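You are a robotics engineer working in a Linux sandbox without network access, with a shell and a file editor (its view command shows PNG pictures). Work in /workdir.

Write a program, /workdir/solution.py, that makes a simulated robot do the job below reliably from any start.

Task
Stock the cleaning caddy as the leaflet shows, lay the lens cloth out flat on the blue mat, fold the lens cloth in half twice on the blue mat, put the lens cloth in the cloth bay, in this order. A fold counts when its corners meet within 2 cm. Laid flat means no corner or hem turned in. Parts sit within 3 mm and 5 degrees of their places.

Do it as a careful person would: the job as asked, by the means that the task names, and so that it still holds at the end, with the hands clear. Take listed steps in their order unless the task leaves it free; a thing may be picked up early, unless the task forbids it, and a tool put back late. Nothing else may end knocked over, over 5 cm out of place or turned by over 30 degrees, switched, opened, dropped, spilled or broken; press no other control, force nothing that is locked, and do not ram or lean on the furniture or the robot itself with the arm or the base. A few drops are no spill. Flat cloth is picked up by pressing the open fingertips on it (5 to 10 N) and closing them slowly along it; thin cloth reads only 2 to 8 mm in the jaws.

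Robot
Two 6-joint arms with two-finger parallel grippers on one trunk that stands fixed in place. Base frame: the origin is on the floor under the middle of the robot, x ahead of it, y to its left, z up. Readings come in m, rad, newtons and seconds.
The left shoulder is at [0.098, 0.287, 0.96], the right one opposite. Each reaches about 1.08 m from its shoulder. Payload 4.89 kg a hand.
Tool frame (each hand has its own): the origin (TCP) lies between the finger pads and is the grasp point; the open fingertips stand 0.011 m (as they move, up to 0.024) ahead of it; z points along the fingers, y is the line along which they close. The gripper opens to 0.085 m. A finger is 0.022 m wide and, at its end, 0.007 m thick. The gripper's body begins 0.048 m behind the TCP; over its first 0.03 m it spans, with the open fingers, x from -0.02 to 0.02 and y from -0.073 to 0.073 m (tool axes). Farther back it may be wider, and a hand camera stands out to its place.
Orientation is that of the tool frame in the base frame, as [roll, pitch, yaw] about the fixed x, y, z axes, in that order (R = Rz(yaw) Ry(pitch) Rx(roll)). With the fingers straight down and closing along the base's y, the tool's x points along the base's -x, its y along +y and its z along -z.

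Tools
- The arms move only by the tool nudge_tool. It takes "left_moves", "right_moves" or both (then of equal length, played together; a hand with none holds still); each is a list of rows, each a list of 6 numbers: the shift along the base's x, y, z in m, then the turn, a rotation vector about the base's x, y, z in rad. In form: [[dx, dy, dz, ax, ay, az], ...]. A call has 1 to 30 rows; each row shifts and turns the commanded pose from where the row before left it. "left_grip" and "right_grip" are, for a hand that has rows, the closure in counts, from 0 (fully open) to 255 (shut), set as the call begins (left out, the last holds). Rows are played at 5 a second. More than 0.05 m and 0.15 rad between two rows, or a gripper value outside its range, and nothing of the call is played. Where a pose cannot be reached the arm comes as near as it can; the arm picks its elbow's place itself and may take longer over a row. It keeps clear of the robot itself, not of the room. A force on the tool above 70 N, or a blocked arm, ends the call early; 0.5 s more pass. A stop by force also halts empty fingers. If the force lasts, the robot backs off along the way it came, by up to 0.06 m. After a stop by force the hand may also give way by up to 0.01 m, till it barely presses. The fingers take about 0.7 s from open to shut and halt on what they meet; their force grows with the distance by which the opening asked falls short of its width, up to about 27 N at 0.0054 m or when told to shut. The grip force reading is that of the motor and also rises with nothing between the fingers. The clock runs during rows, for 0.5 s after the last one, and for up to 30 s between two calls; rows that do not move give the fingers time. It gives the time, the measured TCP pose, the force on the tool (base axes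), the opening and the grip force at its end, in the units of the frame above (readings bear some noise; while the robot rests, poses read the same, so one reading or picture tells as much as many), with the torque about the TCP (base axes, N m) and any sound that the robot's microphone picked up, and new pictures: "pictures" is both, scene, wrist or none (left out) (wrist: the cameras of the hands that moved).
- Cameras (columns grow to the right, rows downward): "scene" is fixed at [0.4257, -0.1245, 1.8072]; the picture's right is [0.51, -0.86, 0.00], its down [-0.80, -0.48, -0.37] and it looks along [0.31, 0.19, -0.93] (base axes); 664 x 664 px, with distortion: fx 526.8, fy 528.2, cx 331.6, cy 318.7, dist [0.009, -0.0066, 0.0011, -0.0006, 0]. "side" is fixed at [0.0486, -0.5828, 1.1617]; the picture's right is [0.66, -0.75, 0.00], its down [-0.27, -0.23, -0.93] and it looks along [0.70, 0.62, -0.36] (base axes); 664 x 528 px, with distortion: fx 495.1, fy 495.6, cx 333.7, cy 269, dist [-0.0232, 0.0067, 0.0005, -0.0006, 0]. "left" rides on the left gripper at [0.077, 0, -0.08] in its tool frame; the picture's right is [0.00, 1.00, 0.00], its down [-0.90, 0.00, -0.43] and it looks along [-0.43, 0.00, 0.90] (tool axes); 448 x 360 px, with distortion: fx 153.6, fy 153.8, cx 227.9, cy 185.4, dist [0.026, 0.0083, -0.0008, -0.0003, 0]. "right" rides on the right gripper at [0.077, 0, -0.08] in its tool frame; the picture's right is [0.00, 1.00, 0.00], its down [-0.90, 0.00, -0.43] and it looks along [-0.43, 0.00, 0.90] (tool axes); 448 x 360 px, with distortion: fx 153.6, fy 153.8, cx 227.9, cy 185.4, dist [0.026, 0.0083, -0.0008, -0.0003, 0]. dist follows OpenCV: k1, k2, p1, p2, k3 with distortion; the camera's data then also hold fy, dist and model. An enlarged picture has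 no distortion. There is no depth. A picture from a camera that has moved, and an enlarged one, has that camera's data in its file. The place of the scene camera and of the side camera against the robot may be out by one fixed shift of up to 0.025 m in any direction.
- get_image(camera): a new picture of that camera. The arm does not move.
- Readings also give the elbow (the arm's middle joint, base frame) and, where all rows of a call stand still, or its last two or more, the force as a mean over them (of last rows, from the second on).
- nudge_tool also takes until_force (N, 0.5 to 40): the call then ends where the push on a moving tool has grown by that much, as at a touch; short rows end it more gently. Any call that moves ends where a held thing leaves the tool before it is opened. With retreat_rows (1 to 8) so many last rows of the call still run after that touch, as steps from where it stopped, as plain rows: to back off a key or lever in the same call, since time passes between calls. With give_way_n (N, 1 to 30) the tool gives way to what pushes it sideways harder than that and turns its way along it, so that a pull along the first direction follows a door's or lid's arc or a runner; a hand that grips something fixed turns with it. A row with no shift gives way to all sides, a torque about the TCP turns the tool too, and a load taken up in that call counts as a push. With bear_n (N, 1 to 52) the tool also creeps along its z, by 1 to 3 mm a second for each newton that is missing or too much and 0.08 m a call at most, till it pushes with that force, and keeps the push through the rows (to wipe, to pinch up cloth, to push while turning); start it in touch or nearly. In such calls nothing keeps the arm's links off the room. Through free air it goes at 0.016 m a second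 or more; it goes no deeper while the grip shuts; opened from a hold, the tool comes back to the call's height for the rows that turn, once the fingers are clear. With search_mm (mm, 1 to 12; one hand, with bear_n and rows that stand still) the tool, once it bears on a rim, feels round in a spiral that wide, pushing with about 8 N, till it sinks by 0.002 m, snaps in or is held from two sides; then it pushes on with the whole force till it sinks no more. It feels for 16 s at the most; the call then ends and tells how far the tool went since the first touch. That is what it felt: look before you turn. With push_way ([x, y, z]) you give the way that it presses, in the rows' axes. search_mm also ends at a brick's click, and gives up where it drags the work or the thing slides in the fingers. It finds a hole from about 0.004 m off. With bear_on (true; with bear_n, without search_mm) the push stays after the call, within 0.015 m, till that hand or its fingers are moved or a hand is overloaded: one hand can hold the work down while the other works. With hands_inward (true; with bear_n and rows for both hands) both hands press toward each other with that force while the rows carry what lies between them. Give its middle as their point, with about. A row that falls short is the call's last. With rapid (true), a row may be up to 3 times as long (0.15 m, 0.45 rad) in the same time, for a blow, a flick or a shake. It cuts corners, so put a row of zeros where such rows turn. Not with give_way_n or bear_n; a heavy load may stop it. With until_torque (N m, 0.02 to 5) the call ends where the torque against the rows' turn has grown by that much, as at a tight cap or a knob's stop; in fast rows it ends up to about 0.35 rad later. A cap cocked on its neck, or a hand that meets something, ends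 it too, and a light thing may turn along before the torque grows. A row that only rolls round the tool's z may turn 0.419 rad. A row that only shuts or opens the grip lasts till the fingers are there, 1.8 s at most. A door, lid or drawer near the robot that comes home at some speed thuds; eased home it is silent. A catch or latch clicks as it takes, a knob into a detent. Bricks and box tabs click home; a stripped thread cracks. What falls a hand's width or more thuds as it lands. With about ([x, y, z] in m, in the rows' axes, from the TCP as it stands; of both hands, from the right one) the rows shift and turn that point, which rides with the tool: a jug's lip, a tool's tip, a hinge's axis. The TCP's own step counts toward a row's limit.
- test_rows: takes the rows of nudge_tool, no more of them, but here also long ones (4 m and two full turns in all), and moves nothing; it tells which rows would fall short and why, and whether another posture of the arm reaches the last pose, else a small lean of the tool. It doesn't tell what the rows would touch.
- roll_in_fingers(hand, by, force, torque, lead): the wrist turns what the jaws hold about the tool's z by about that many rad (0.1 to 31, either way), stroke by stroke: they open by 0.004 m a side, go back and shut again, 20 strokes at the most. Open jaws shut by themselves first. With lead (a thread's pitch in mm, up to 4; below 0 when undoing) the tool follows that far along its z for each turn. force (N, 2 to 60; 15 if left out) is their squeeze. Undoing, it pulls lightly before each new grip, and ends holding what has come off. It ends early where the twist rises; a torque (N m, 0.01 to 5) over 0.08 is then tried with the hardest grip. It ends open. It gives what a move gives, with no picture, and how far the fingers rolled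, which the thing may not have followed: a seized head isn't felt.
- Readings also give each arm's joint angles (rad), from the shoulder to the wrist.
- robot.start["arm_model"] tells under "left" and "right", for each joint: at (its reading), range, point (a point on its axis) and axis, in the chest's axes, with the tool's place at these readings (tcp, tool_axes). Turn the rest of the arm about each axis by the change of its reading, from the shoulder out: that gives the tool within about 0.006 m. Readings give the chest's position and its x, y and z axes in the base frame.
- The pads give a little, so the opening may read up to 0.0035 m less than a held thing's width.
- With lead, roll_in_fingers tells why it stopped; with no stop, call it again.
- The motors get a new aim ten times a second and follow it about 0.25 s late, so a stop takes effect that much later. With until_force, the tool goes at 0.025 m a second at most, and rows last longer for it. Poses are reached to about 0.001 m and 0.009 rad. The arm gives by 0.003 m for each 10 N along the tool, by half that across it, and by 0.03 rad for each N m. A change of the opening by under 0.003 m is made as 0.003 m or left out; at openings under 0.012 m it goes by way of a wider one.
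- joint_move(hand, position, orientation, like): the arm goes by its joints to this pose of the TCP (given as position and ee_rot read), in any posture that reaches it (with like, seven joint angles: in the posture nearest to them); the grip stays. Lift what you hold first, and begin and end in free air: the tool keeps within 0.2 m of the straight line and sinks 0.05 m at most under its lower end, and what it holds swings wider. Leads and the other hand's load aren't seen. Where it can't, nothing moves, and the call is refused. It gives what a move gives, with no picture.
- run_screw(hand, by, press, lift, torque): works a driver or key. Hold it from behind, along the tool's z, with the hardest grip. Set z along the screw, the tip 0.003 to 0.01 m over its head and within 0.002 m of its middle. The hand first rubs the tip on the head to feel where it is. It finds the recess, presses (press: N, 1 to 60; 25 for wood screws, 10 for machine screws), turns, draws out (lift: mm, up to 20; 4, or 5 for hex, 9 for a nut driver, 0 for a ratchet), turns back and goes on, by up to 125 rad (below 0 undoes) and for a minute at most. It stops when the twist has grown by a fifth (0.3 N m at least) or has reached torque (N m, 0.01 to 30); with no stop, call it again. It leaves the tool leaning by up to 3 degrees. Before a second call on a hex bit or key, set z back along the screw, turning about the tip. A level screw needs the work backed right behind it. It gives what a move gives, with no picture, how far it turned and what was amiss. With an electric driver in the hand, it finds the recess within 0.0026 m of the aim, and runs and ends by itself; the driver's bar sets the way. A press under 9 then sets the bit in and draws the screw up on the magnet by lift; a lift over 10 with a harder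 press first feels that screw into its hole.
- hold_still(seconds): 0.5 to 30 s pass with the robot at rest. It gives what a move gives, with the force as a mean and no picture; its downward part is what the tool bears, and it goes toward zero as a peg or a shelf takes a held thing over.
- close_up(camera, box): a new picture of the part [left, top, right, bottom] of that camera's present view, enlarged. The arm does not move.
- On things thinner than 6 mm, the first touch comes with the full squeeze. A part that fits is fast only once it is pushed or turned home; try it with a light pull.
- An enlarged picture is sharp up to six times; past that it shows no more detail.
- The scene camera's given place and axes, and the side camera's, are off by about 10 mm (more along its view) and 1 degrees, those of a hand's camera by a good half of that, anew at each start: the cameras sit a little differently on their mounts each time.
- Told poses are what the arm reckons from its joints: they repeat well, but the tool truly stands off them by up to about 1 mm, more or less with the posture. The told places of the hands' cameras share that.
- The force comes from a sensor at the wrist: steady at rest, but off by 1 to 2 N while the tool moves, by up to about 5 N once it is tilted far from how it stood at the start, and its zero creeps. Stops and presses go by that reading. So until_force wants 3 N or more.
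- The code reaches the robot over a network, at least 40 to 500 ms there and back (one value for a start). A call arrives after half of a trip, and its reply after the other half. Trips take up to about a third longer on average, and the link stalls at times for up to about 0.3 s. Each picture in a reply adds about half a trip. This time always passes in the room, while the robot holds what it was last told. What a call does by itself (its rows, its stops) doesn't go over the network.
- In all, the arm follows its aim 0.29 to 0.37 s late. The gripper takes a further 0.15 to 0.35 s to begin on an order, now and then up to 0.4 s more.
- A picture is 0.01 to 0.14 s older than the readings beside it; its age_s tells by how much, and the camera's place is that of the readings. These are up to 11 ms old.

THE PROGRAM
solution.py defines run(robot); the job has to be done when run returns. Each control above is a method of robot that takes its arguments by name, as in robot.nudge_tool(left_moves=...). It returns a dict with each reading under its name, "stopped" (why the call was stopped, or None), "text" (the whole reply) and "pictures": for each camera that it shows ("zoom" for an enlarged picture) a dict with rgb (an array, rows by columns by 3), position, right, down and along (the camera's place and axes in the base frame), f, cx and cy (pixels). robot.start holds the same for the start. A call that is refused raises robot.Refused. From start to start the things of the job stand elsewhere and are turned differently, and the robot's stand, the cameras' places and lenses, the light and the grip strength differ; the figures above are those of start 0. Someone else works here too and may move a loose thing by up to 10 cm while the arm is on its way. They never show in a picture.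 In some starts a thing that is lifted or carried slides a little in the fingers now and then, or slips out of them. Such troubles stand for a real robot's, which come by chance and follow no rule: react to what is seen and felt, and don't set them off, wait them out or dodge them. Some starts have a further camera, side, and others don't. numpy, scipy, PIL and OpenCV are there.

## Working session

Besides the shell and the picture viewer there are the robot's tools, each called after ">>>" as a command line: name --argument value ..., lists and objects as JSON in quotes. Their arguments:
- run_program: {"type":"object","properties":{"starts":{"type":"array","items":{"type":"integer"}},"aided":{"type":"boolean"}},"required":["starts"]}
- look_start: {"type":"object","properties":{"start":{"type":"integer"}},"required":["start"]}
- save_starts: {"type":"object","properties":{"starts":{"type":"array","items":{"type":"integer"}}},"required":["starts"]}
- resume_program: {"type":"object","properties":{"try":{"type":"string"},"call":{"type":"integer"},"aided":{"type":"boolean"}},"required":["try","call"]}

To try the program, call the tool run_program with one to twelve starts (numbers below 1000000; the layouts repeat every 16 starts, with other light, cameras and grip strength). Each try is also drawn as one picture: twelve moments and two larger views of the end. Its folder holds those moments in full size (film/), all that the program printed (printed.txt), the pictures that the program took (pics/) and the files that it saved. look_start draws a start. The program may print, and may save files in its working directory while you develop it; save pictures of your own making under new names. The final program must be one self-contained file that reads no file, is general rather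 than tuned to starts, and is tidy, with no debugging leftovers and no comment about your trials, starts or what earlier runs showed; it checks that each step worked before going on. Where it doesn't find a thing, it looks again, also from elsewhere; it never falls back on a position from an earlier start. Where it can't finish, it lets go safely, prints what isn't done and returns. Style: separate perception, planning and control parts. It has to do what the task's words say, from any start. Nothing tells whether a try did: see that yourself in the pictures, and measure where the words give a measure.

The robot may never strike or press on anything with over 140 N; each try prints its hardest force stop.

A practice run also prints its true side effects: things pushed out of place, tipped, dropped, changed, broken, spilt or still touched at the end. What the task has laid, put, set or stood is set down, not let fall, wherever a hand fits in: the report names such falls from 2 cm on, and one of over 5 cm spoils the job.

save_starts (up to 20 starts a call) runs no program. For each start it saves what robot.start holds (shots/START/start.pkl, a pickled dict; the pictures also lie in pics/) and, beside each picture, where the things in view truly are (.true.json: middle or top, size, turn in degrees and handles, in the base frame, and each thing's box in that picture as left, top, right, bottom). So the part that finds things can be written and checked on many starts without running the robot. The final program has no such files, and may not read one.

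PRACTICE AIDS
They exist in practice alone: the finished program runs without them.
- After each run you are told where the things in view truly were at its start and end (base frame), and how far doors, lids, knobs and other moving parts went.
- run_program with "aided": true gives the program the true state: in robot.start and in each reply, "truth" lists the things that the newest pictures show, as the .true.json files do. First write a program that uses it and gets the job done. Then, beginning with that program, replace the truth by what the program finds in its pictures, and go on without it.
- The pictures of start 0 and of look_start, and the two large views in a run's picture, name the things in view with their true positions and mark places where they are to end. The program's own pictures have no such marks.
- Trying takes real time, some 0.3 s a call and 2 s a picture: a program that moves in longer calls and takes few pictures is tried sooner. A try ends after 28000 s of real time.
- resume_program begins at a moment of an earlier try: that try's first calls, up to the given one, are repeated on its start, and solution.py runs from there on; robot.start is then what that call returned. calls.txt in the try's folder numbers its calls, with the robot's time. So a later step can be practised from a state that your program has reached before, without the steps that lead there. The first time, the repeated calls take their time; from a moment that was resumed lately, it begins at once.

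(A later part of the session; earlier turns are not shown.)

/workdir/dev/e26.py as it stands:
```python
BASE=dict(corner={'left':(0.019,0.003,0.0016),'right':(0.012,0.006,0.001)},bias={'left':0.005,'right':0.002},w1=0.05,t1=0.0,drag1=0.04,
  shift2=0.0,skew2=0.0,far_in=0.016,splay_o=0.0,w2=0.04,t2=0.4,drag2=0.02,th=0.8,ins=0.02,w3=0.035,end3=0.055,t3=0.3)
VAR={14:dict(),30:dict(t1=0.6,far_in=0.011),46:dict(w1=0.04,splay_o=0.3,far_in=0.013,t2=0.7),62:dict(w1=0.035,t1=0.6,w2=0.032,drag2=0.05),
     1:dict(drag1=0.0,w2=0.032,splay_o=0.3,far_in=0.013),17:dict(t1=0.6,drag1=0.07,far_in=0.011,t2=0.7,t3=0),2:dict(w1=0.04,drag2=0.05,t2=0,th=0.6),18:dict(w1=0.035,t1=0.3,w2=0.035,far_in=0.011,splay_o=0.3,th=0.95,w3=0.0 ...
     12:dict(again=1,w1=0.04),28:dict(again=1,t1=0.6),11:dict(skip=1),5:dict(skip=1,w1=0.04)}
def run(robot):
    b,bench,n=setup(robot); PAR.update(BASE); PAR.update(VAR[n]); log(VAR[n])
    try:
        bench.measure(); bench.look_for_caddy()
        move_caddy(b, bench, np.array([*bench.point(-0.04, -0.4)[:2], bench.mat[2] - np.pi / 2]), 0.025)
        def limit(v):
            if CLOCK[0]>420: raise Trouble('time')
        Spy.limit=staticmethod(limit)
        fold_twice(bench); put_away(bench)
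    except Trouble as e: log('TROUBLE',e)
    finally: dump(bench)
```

View /workdir/v/a.png

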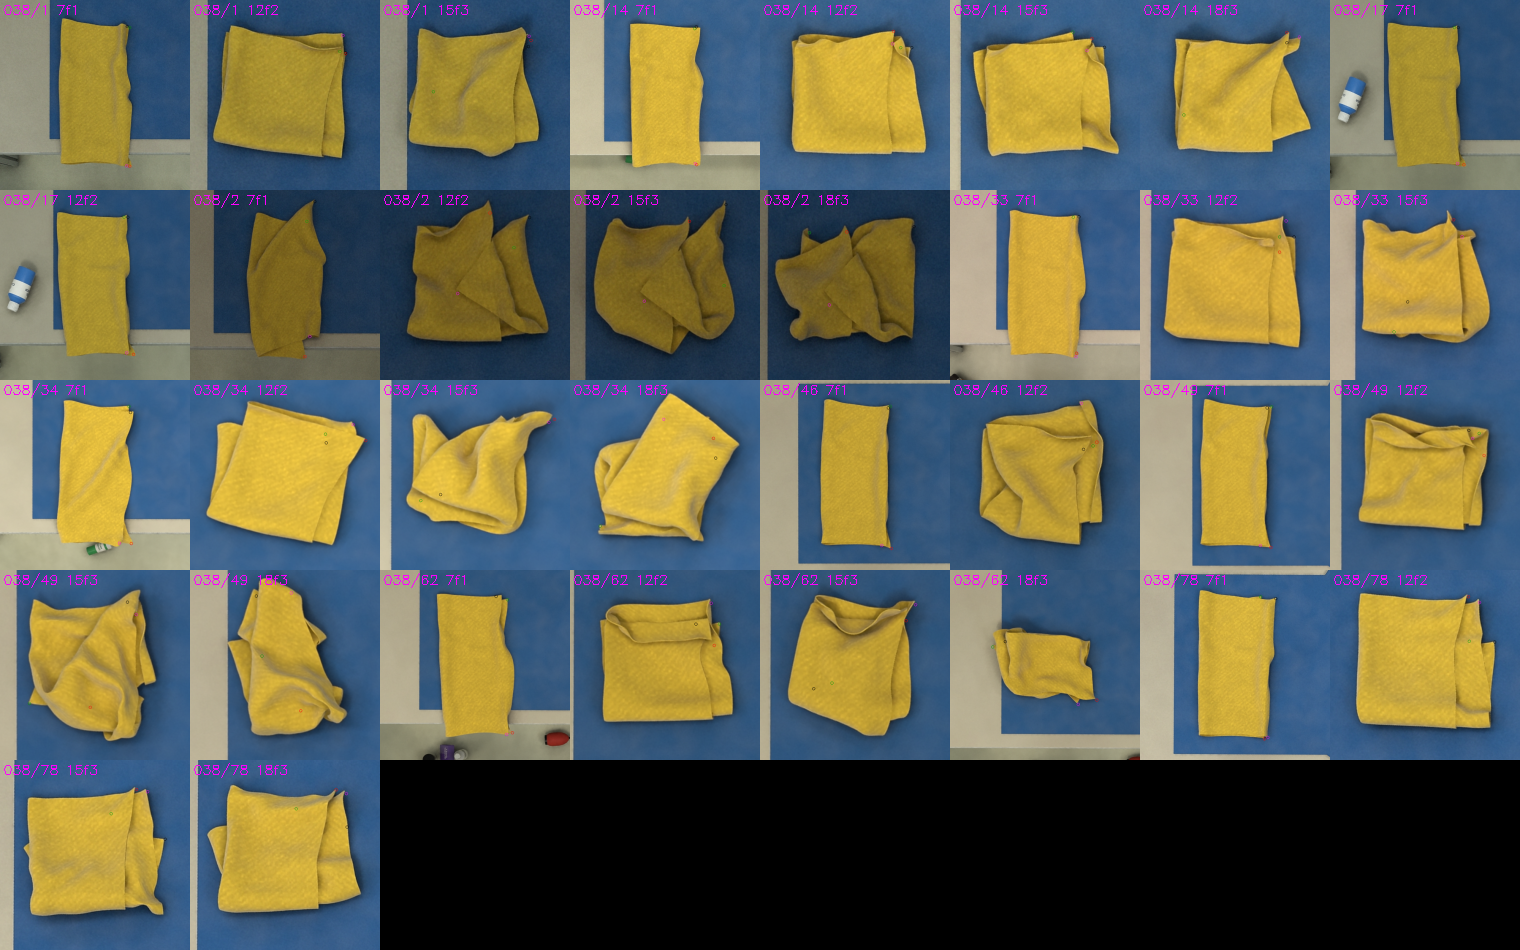

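```bash
cd /workdir && wc -l src/*.py dev/cj.py dev/cb.py dev/dbg.py dev/e31.py && cat dev/cj.py dev/e31.py dev/cb.py
```

```text
    15 src/a_head.py
    70 src/b_things.py
    68 src/c_geom.py
   207 src/d_view.py
    61 src/e_mat.py
   249 src/f_parts.py
    68 src/g_caddy.py
   169 src/h_cloth.py
   122 src/m_arm.py
   239 src/n_stock.py
   153 src/o_cloth.py
   105 src/s_control.py
   359 src/t_stock.py
   350 src/u_cloth.py
   119 dev/cj.py
    48 dev/cb.py
    45 dev/dbg.py
    27 dev/e31.py
  2474 total
def level(bench,n=1): return bench.mat[3]+n*CLOTH_THICKNESS
def side_ends(cloth,direction):
    side=cloth.side(direction); along,inward=side_axes(side); ends=[]
    for end,way in ((side[0],along),(side[-1],-along)):
        beside=cloth.edge(end+way*0.03+inward*0.025,-way); ends.append(cloth.edge(beside+way*0.02,-inward)-way*0.02)
    return ends
def inset(span,aside,ahead):
    return replace(Span.between(*(span.tip(h)-span.outward(h)*a+span.ahead*d for h,a,d in zip(HANDS,np.broadcast_to(aside,2),np.broadcast_to(ahead,2)))),twists=span.twists,tilt=span.tilt,splay=span.splay)
def travel(body,goals,openings=None,**k):
    now={h:body.pose(h) for h in HANDS}; best=None
    for order in ([HANDS],[('right',),('left',)],[('left',),('right',)]):
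        P=dict(now); gaps=[]
        for hands in order:
            gaps+=[arms_apart({h:P[h].toward(goals[h],s) if h in hands else P[h] for h in HANDS}) for s in np.linspace(0.05,0.95,19)]; P.update({h:goals[h] for h in hands})
        score=min(min(gaps),0.01)-0.001*len(order)
        if best is None or score>best[0]: best=score,order
    log('   travel',best)
    for hands in best[1]:
        r=body.move({h:[goals[h]] for h in hands},openings and {h:openings[h] for h in hands},**k)
        if r: return r
def home(b):
    b.shift({h:UP*max(0.0,0.88-min(b.tip(k)[2] for k in HANDS)) for h in HANDS},3); travel(b,{h:parked(h) for h in HANDS})
def snap(b,bench,tag,n=1):
    home(b); c=find_cloth(b.view('scene'),level(bench,n)); v=b.view('scene',c.middle,0.27); c=find_cloth(v,level(bench,n)); T=own(); NS[0]+=1; cl(tag); gaps(tag)
    M=c.middle; r=0.2 if c.size[1]>0.22 else 0.12; im=topview(v,M,r).copy()
    for j,k in enumerate(T): cv2.circle(im,(int((M[1]+r-k[1])*250/r),int((M[0]+r-k[0])*250/r)),4,((255,0,0),(0,160,0),(0,0,0),(255,0,255))[j],1)
    cv2.imwrite('t%d%s.png'%(NS[0],tag),im[:,:,::-1]); return c
def gaps(tag):
    T=own(); f=lambda v:'(%3.0f %3.0f %3.0f)'%tuple(v*1000); D=norm(T[:,None]-T)
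    if D.max()>0.2: log('GAP %-8s'%tag,'D-A',f(T[3]-T[0]),'C-B',f(T[2]-T[1]))
    else: o=np.argsort(T[:,2]); log('GAP %-8s'%tag,'rel A: D',f(T[3]-T[0]),'C',f(T[2]-T[0]),'B',f(T[1]-T[0]),'zA %.0f'%(T[0,2]*1000-742),'max xy %.0f xyz %.0f'%(norm((T[:,None]-T)[...,:2]).max()*1000,D.max()*1000))
def take(b,span,o,tag,sg=1):
    inner,w,dip=o['steps'][0]
    s=replace(inset(span,o['aside'],sg*(inner-w/2)),tilt=-sg*dip)
    P={h:on_fingertips(p) for h,p in s.poses(True).items()}; log('span',s.middle,'%.2f %.3f'%(s.angle,s.width),workable(P),arms_apart(P))
    W=dict.fromkeys(HANDS,w); log(travel(b,{h:tips_at(h,p.tip+UP*0.08,p.yaw,p.lean) for h,p in P.items()},W))
    b.move({h:[p.raised(0.03),p.raised(o.get('z0',0.004)-tip_setback(w))] for h,p in P.items()},step=0.02); b.stay(HANDS,4,bear_n=o['F'],push_way=DOWN)
    for d,w,_ in o['steps'][1:]:
        b.shift({h:sg*s.ahead*d for h in HANDS},max(2,int(abs(d)/0.006)+1),dict.fromkeys(HANDS,w),bear_n=o['F'],push_way=DOWN)
    n=span_now(b); n=replace(n,twists=s.twists,splay=s.splay,tilt=s.tilt); b.shift(dict.fromkeys(HANDS,UP*0.02),2); wpic(b,'right',tag+'R'); wpic(b,'left',tag+'L'); T=own()
    log('PINCH',tag,[b.opening(h) for h in HANDS],*['ABCD'[j]+h[0]+str(np.round((T[j]-b.tip(h))*1000)) for h in HANDS for j in range(4) if norm(T[j]-b.tip(h))<0.07])
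    return replace(n.shifted(UP*0.02),width=n.width+o['wider'])
def corner_at(cloth,guess,way,outward):
    near=cloth.outline[norm(cloth.outline-guess)<0.08]; tip=near[(near@(way+outward)).argmax()]
    beside=cloth.edge(tip-way*0.025-outward*0.03,outward); return tip,cloth.edge(beside-outward*0.02,way)+outward*0.02
def lifted(b,bench,s,start,angle,length):
    z=bench.mat[3]+length+0.035; top=replace(s,middle=at(s.middle,z),tilt=0.0); goal=replace(top,middle=at(start,z),angle=angle)
    log(follow(b,[s,top,goal],0.03)); b.stay(HANDS,3); return goal
def release(b,end,o,tag,way=None):
    log(b.move({h:[on_fingertips(p).raised(o['h'])] for h,p in end.poses().items()},step=0.01,rest=1),[b.opening(h) for h in HANDS])
    b.stay(HANDS,3,dict.fromkeys(HANDS,o['rel']))
    if o.get('slide'): d,up=o['slide']; b.shift(dict.fromkeys(HANDS,way*d+UP*up),6)
    b.shift(dict.fromkeys(HANDS,UP*0.04),3)
def sfold(b,bench,s,o,tag,layers,start,angle,free):
    length=o['length']; z=level(bench,layers); top=lifted(b,bench,s,start-heading(angle-np.pi/2)*(0.02+o['drag']),angle,length); a=top.ahead
    b.view('right'); T=own(); log('   hanging',tag,np.round((T[free]-at(top.middle,z))*1000))
    pt=lambda d,up:replace(top,middle=at(start+a*d,z+up))
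    log(follow(b,[top,pt(-0.01-0.8*o['drag'],length),pt(0,length-0.03),pt(o['laid'],0.9*(length-o['laid'])),pt(0.15,o['top'])],0.025)); b.stay(HANDS,1)
    seen={}
    for h in HANDS:
        g=at(start,z)+top.outward(h)*(top.width/2+0.012); v=b.view(h,g,0.09); T=own(); NS[0]+=1; save('w%d%sfree%s'%(NS[0],tag,h[0]),v); j=norm(T-g).argmin()
        try: seen[h]=corner_at(find_cloth(v,z-CLOTH_THICKNESS),g,-a,top.outward(h)); log('   seen',h,'landed',np.round((T[j]-g)*1000),'err',[np.round((p-T[j])*1000) for p in seen[h]] if norm(T[j]-g)<0.08 else np.round((seen[h][1]-g)*1000))
        except Exception as e: log('   see failed',repr(e))
    if tag=='f1': K=sorted(T[free],key=lambda p:-p@top.outward('left'))
    else:
        k=T[free].mean(0); hs=min(HANDS,key=lambda h:norm(top.tip(h)-k)); ho=[h for h in HANDS if h!=hs][0]; log('   free pair',np.round((T[free[0]]-T[free[1]])*1000))
        K={hs:k,ho:seen[ho][1] if ho in seen else k+top.outward(ho)*0.14}; K=[K[h] for h in HANDS]
    goal=Span.between(*(at(k,z) for k in K)); goal=replace(goal,angle=angle+wrap(goal.angle-angle),twists=top.twists)
    end=replace(inset(goal,o['aside_end'],np.array(o['reach'])),tilt=o['tilt']); log('widths %.3f %.3f'%(top.width,end.width)); width=top.width+np.clip(end.width-top.width,-0.005,0.004)
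    if tag=='f2': end=end.shifted(end.outward(hs)*(end.width-width)/2)
    end=replace(end,width=width); apex=pt(0.15,o['top'])
    log(follow(b,[apex]+[replace(x:=apex.toward(end,k),middle=at(x.middle,z+h)) for k,h in ((0.4,o['top']*0.85),(0.86,o['h']+0.02))],0.025))
    release(b,end,o,tag,-a); return snap(b,bench,tag,layers)
def F1(b,bench,c,o):
    s=take(b,Span.between(*side_ends(c,-AHEAD)),o,'f1')
    return sfold(b,bench,s,o,'f1',2,bench.point(o['x'],np.clip(-bench.mat[1],-0.1,0.1)-0.055),np.pi,[0,1])
def pinch_log(b,tag):
    wpic(b,'right',tag+'R'); wpic(b,'left',tag+'L'); T=own()
    log('PINCH',tag,[b.opening(h) for h in HANDS],*['ABCD'[j]+h[0]+str(np.round((T[j]-b.tip(h))*1000)) for h in HANDS for j in range(4) if norm(T[j]-b.tip(h))<0.07])
def F2(b,bench,c,o):
    K=[at(k,level(bench)) for k in side_ends(c,-AHEAD)]; Q=[at(k,level(bench)) for k in side_ends(c,AHEAD)[::-1]]; T=own(); free=list(np.argsort(-T[:,0])[:2]); held=[j for j in range(4) if j not in free]
    log('   near',[np.round(local(k,bench.mat)[:2],3) for k in K],'stack err',np.round((K[1]-T[held].mean(0))*1000),'far err',np.round((Q[1]-T[free].mean(0))*1000)); z=level(bench,4)
    off=np.array([0,0.006]) # the sharp corner's share
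    if o['face']:
        depth=np.array([-0.22-local(k,bench.mat)[0] for k in K]); g=inset(Span.between(*K),o['aside'],0)
        s=replace(Span.between(*(at(g.tip(h)+AHEAD*(d+o['dx']),bench.height+o['z']) for h,d in zip(HANDS,depth))),tilt=-o['th']); reach=depth+o['dx']+o['reach']
        P=s.poses(); B=s.shifted(-AHEAD*0.055).poses(); log('depth',depth,travel(b,{h:p.raised(0.09) for h,p in B.items()},dict.fromkeys(HANDS,o['w'])))
        log(b.move({h:[B[h],P[h]] for h in HANDS},step=0.02,rest=1),[b.force(h) for h in HANDS]); b.jaws(dict.fromkeys(HANDS,0.02)); b.jaws(dict.fromkeys(HANDS,0.0)); log([b.force(h) for h in HANDS])
        b.shift(dict.fromkeys(HANDS,UP*0.02),2); s=s.shifted(UP*0.02); pinch_log(b,'f2')
    else:
        s=take(b,Span.between(*K),o,'f2'); s1=s.shifted(UP*0.03); s2=s1.shifted(-AHEAD*0.08); follow(b,[s,s1,s2],0.02); s=s2; Q=[q-AHEAD*0.09 for q in Q]; reach=np.array(o['reach'])
    def target(Q):
        goal=Span.between(*(at(q,z) for q in Q)); end=replace(inset(goal,o['aside'],-reach),tilt=o['tilt']); width=s.width+np.clip(end.width-s.width,-0.004,0.003)
        return replace(end.shifted(end.outward('right')*(end.width-width)/2),width=width)
    arc=lambda end,ks:[replace(x:=s.toward(end,k),middle=at(x.middle,z+h)) for k,h in ks]; top=o['top']
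    first=arc(target(Q),((0.12,top*0.5),(0.3,top*0.85),(0.5,top))); log(follow(b,[s]+first,0.025)); b.stay(HANDS,1); seen={}
    for h,g in zip(HANDS,Q):
        v=b.view(h,g,0.09); T=own(); NS[0]+=1; save('w%df2free%s'%(NS[0],h[0]),v)
        try: seen[h]=corner_at(find_cloth(v,level(bench)),g,AHEAD,SIDE[h]*LEFT)[1]; log('   seen',h,'moved',np.round((seen[h]-g)*1000),'err',np.round((seen[h]-T[free].mean(0))*1000))
        except Exception as e: log('   see failed',repr(e)); seen[h]=g
    log('   free pair',np.round((T[free[0]]-T[free[1]])*1000))
    end=target([seen['left'],T[free].mean(0)+LEFT*o['dy']]); log(follow(b,first[-1:]+arc(end,((0.7,top*0.85),(0.93,o['h']+0.02))),0.025))
    release(b,end,o,'f2',AHEAD); log('   end tips',[np.round((end.tip(h)-T[free].mean(0))*1000) for h in HANDS]); return snap(b,bench,'f2',4)
def F3(b,bench,c,o):
    m=o['mode']; z=bench.mat[3]; M=c.middle; L=0.12
    cor=lambda x,y:at(np.mean(corner_at(c,M+(AHEAD*x+LEFT*y)*0.075,AHEAD*x,LEFT*y),axis=0),z)
    diag=lambda x,y,d:cor(x,y)-unit(AHEAD*x+LEFT*y)*(d-0.011)
    if m=='far': s=replace(Span.between(diag(1,1,o['d2']),diag(1,-1,o['d'])),twists=np.array([-1.25*np.pi,np.pi/4])); W=dict(left=o['w2'],right=o['w']); sg=-1
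    if m=='near': s=replace(Span.between(diag(-1,1,o['d2']),diag(-1,-1,o['d2'])),twists=np.array([-0.75*np.pi,-np.pi/4])); W=dict(left=o['w2'],right=o['w2']); sg=1
    if m=='right': s=replace(Span.between(cor(-1,-1)+AHEAD*0.024+LEFT*0.016,diag(1,-1,o['d'])),twists=np.array([-np.pi,-np.pi/4]),splay=np.array([0.45,0])); s.twists=s.twists+np.pi-s.angle; W=dict(left=0.06,right=o['w']); sg=1
    P={h:on_fingertips(p) for h,p in s.poses(m!='far').items()}; log('span',s.middle,'%.2f %.3f'%(s.angle,s.width),workable(P),arms_apart(P),[p.lean[:2] for p in P.values()],'corner err',np.round((own()-cor(1,-1))[:,:2]*1000).tolist())
    log(travel(b,{h:tips_at(h,p.tip+UP*0.08,p.yaw,p.lean) for h,p in P.items()},W))
    log(b.move({h:[p.raised(0.03),p.raised(0.002+0.006*(m=='right' and h=='left')-tip_setback(W[h]))] for h,p in P.items()},step=0.02)); b.stay(HANDS,4,bear_n=o['F'],push_way=DOWN)
    for k in o['close']: b.stay(HANDS,2,{h:W[h]*k for h in HANDS},bear_n=o['F'],push_way=DOWN)
    n=span_now(b); s=replace(n,twists=s.twists,splay=s.splay).shifted(UP*0.02); b.shift(dict.fromkeys(HANDS,UP*0.02),2); pinch_log(b,'f3')
    way=-sg*AHEAD; end=replace(s,middle=bench.point(-0.09 if sg>0 else 0.035,np.clip(-bench.mat[1],-0.1,0.1),3*CLOTH_THICKNESS),angle=np.pi/2,tilt=0.0,splay=np.zeros(2))
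    top=lifted(b,bench,replace(s,width=s.width+o['wider']),end.middle-way*(L+0.02),np.pi/2,L); b.view('right'); gaps('hang'); end=replace(end,width=top.width)
    log(follow(b,[top]+[end.shifted(shift) for shift,share in trail(way,L,o['h'])][:-1],0.025))
    release(b,end,o,'f3',way); return snap(b,bench,'f3',4)
O1=dict(steps=[(.034,.045,0),(0,0,0)],aside=0.012,aside_end=0.012,F=7,wider=0.003,length=0.266,drag=0.0,laid=0.18,reach=(0.014,0.026),tilt=0.0,top=0.10,h=0.015,rel=0.06,x=-0.093)
R1=dict(rel=0.012,slide=(0.04,0.004),h=0.004,reach=(0.02,0.031)); R2=dict(h=0.025,reach=(0.01,0.02)); R3=dict(rel=0.02,slide=(0.045,0.0),h=0.001,reach=(0.022,0.033)); R4=dict(steps=[(.028,.04,0),(0,0,0)],reach=(0.01,0.022))
FA=dict(face=1,aside=(0.018,0.022),th=1.0,dx=0.0,z=0.004,w=0.05,reach=0.0,tilt=0.3,top=0.115,h=0.006,rel=0.05,dy=-0.006)
FB=dict(face=0,steps=[(.02,.04,.06),(.04,.04,.06),(0,0,.06)],aside=(0.02,0.022),F=7,wider=0.0,reach=(0.034,0.034),tilt=0.3,top=0.10,h=0.004,rel=0.014,slide=(0.045,0.005),dy=-0.006)
TS=dict(mode='far',d=0.03,w=0.08,d2=0.024,w2=0.07,F=5,close=(0.5,0),wider=0.0,h=0.006,rel=0.06); TR=dict(TS,mode='right'); TC=dict(TS,mode='near')
exec(open('/workdir/dev/e26.py').read().split('VAR=')[0])
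B1=[(.018,.036,.09),(.036,.036,.09),(0,0,.09)]; X=dict(x=0.0)
VAR={1:({},FA,[TS,TC]),17:(R1,dict(FA,th=1.25),[TR,TS]),33:(R2,dict(FA,rel=0.012,slide=(0.035,0.003)),[dict(TS,d=0.036,w=0.085),TR]),49:(dict(R3,**X),FB,[TS,TC]),
     14:(R3,dict(FA,th=0.8,tilt=0.6),[TC,TS]),30:(R4,dict(FA,h=0.014),[dict(TR,d=0.036,w=0.085),TC]),46:(dict(R1,**X),dict(FB,steps=B1,rel=0.022,slide=(0.05,0.0),h=0.002),[TR,TS]),62:(dict(R1,x=-0.1),dict(FA,rel=0.02,slide=(0.04,0),h=0.003),[dict(TS,d=0.025,w=0.07,close=(0,)),TR]),
     78:(dict(R2,**X),dict(FB,slide=(0.045,0.015),h=0.002,tilt=0),[dict(TC,d2=0.03,w2=0.08),TS]),2:(R1,FA,[TS,TC]),18:({},dict(FA,th=1.25,h=0.012,rel=0.07),[TR,TS]),34:(R3,dict(FA,rel=0.014,slide=(0.035,0.003)),[dict(TS,d=0.036,w=0.085,d2=0.03,w2=0.08),TC])}
def run(robot):
    b,bench,n=setup(robot); PAR.update(BASE); o1,o2,o3=VAR[n]; log(VAR[n])
    try:
        bench.measure()
        def limit(v):
            if CLOCK[0]>330: raise Trouble('time')
        Spy.limit=staticmethod(limit)
        for _ in range(2):
            open_heap(bench,survey_cloth(bench)); put_cloth_down(bench); c=snap(b,bench,'r1')
            if c.spread>0.8: break
        else: return
        c=F1(b,bench,c,dict(O1,**o1))
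        if c.size[0]<0.2: c=F2(b,bench,c,o2)
        for o in o3:
            if c.size[1]<0.2: c=F3(b,bench,c,o)
    except Trouble as e: log('TROUBLE',e)
    finally: dump(bench)
def level(bench): return bench.mat[3]+CLOTH_THICKNESS
NS=[0]
def look(b,bench,tag,z=None,M=None):
    b.park(); z=z or level(bench)
    c=find_cloth(b.view('scene'),z); v=b.view('scene',c.middle,0.26); c=find_cloth(v,z); cl(tag)
    K=c.outline[c.corners]; T=own()
    log('   spread %.3f'%c.spread,'chords',np.array([norm(s[0]-s[-1]) for s in c.sides]),'rect',np.round(cv2.minAreaRect(c.outline[:,:2].astype(np.float32))[1],3),'folds',len(c.folds),'gaps',np.round([norm(T[i]-T[j])*1000 for i,j in ((0,3),(1,2),(0,1),(2,3),(0,2),(1,3))]),'err',np.array([norm((T-k)[:,:2]).min() for k in K])*1000)
    M=bench.point(0,0) if M is None else M; im=topview(v,M,0.25).copy()
    for k in T: cv2.circle(im,(int((M[1]+.25-k[1])*1000),int((M[0]+.25-k[0])*1000)),4,(255,0,0),1)
    NS[0]+=1; cv2.imwrite('t%d%s.png'%(NS[0],tag),im[:,:,::-1]); return c
def rise(b,d=np.zeros(3)): b.move({h:[b.pose(h).shifted(d*0.01+UP*0.03),tips_at(h,b.tip(h)+UP*0.09,b.pose(h).yaw,b.pose(h).lean)] for h in HANDS},step=0.02)
def spots(c,side,inside,aside):
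    out=[]
    for k,e in ((side[0],unit(side[-1]-side[0])),(side[-1],unit(side[0]-side[-1]))):
        n=np.cross(UP,unit(side[-1]-side[0]))
        p=c.edge(k+e*0.03+n*max(inside,0.02),-e)+e*aside
        out.append(c.edge(p,-n)+n*inside)
    return out
def side_toward(c,d): return max(c.sides,key=lambda s:s.mean(0)@d)
def wpic(b,h,tag,r=0.05):
    NS[0]+=1; save('w%d%s'%(NS[0],tag),b.view(h,b.tip(h),r))
def peek(b,tag,P,rad=0.25,z=0.745):
    v=b.view('scene',at(P,z),rad*1.1); cl(tag); im=topview(v,P,rad,z).copy()
    for j,k in enumerate(own()): cv2.putText(im,'ABCD'[j],(int((P[1]+rad-k[1])*250/rad)-4,int((P[0]+rad-k[0])*250/rad)+4),0,0.4,(255,0,0),1)
    NS[0]+=1; cv2.imwrite('t%d%s.png'%(NS[0],tag),im[:,:,::-1]); return v
def setup(robot,clear=True,caddy=False):
    robot=Spy(robot); b=Body(robot); bench=Bench(b); M=TRUTH['blue mat']['top']; bench.mat=np.array([M[0],M[1],0,M[2]])
    b.move({'right':[parked('right')],'left':[Pose(np.array([0.55,0.45,1.0]),0.0)]},step=0.14,rapid=True); b.view('scene')
    if clear:
        ps=[TRUTH[k.name] for k in KINDS if k.name in TRUTH and TRUTH[k.name]['centre'][1]<own()[0][1]+0.07]
        for t in sorted(ps,key=lambda t:t['centre'][0]):
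            P=np.array(t['centre']); P[2]-=0.024*('blower' in t['name']); y=wrap(np.radians(t['yaw'])+np.pi/2,np.pi/2) if 'tissue' in t['name'] else 0.0
            p=tips_at('left',at(P,P[2]+0.003),y); b.move({'left':[p.raised(0.12),p.raised(0.1),p]},{'left':0.065},step=0.12,spin=0.4,rapid=True); b.jaws({'left':0})
            b.move({'left':[p.raised(0.13),Pose(np.array([0.48,P[1]+0.05,0.93]),y)]},step=0.14,rapid=True); b.jaws({'left':0.065})
    return b,bench,int(os.getcwd().split('start')[-1])
PAR={}
def cors(cs,views):
    T=own(); log('[%d %.0f] corners'%(CLOCK[1],CLOCK[0]))
    for c in cs:
        j=norm(T-c.point).argmin(); log('    ',c.point,'in %.0f ang %.0f notch %.2f side %d'%(np.degrees(c.inward),np.degrees(c.angle),c.notch,c.side),c.unfolded[:2],'ABCD'[j],np.round((c.point-T[j])*1000,1) if norm(c.point-T[j])<0.02 else '')

def shot(bench,c):
    v=VIEWS[-1][2]; T=own(); NS[0]+=1
    tag='r1' if c.spread>0.7 else 'f1' if c.folded(1) else ('f2' if bench.caddy is None or caddy_gap(bench.caddy.pose,c.middle[None])>0 else 're') if c.folded(2) else 'x'
    cl(tag); log('   spread %.3f'%c.spread,'chords',np.array([norm(s[0]-s[-1]) for s in c.sides]),'size',c.size,'folds',len(c.folds),'gaps',np.round([norm(T[i]-T[j])*1000 for i,j in ((0,3),(1,2),(0,1),(2,3),(0,2),(1,3))]),'bulge %.3f %.3f'%(c.bulge(-AHEAD),c.bulge(AHEAD)))
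    M=c.middle; r=0.24 if c.size[1]>0.2 else 0.13; im=topview(v,M,r).copy()
    for j,k in enumerate(T): cv2.circle(im,(int((M[1]+r-k[1])*250/r),int((M[0]+r-k[0])*250/r)),4,((255,0,0),(0,160,0),(0,0,0),(255,0,255))[j],1)
    cv2.imwrite('t%d%s.png'%(NS[0],tag),im[:,:,::-1])
```

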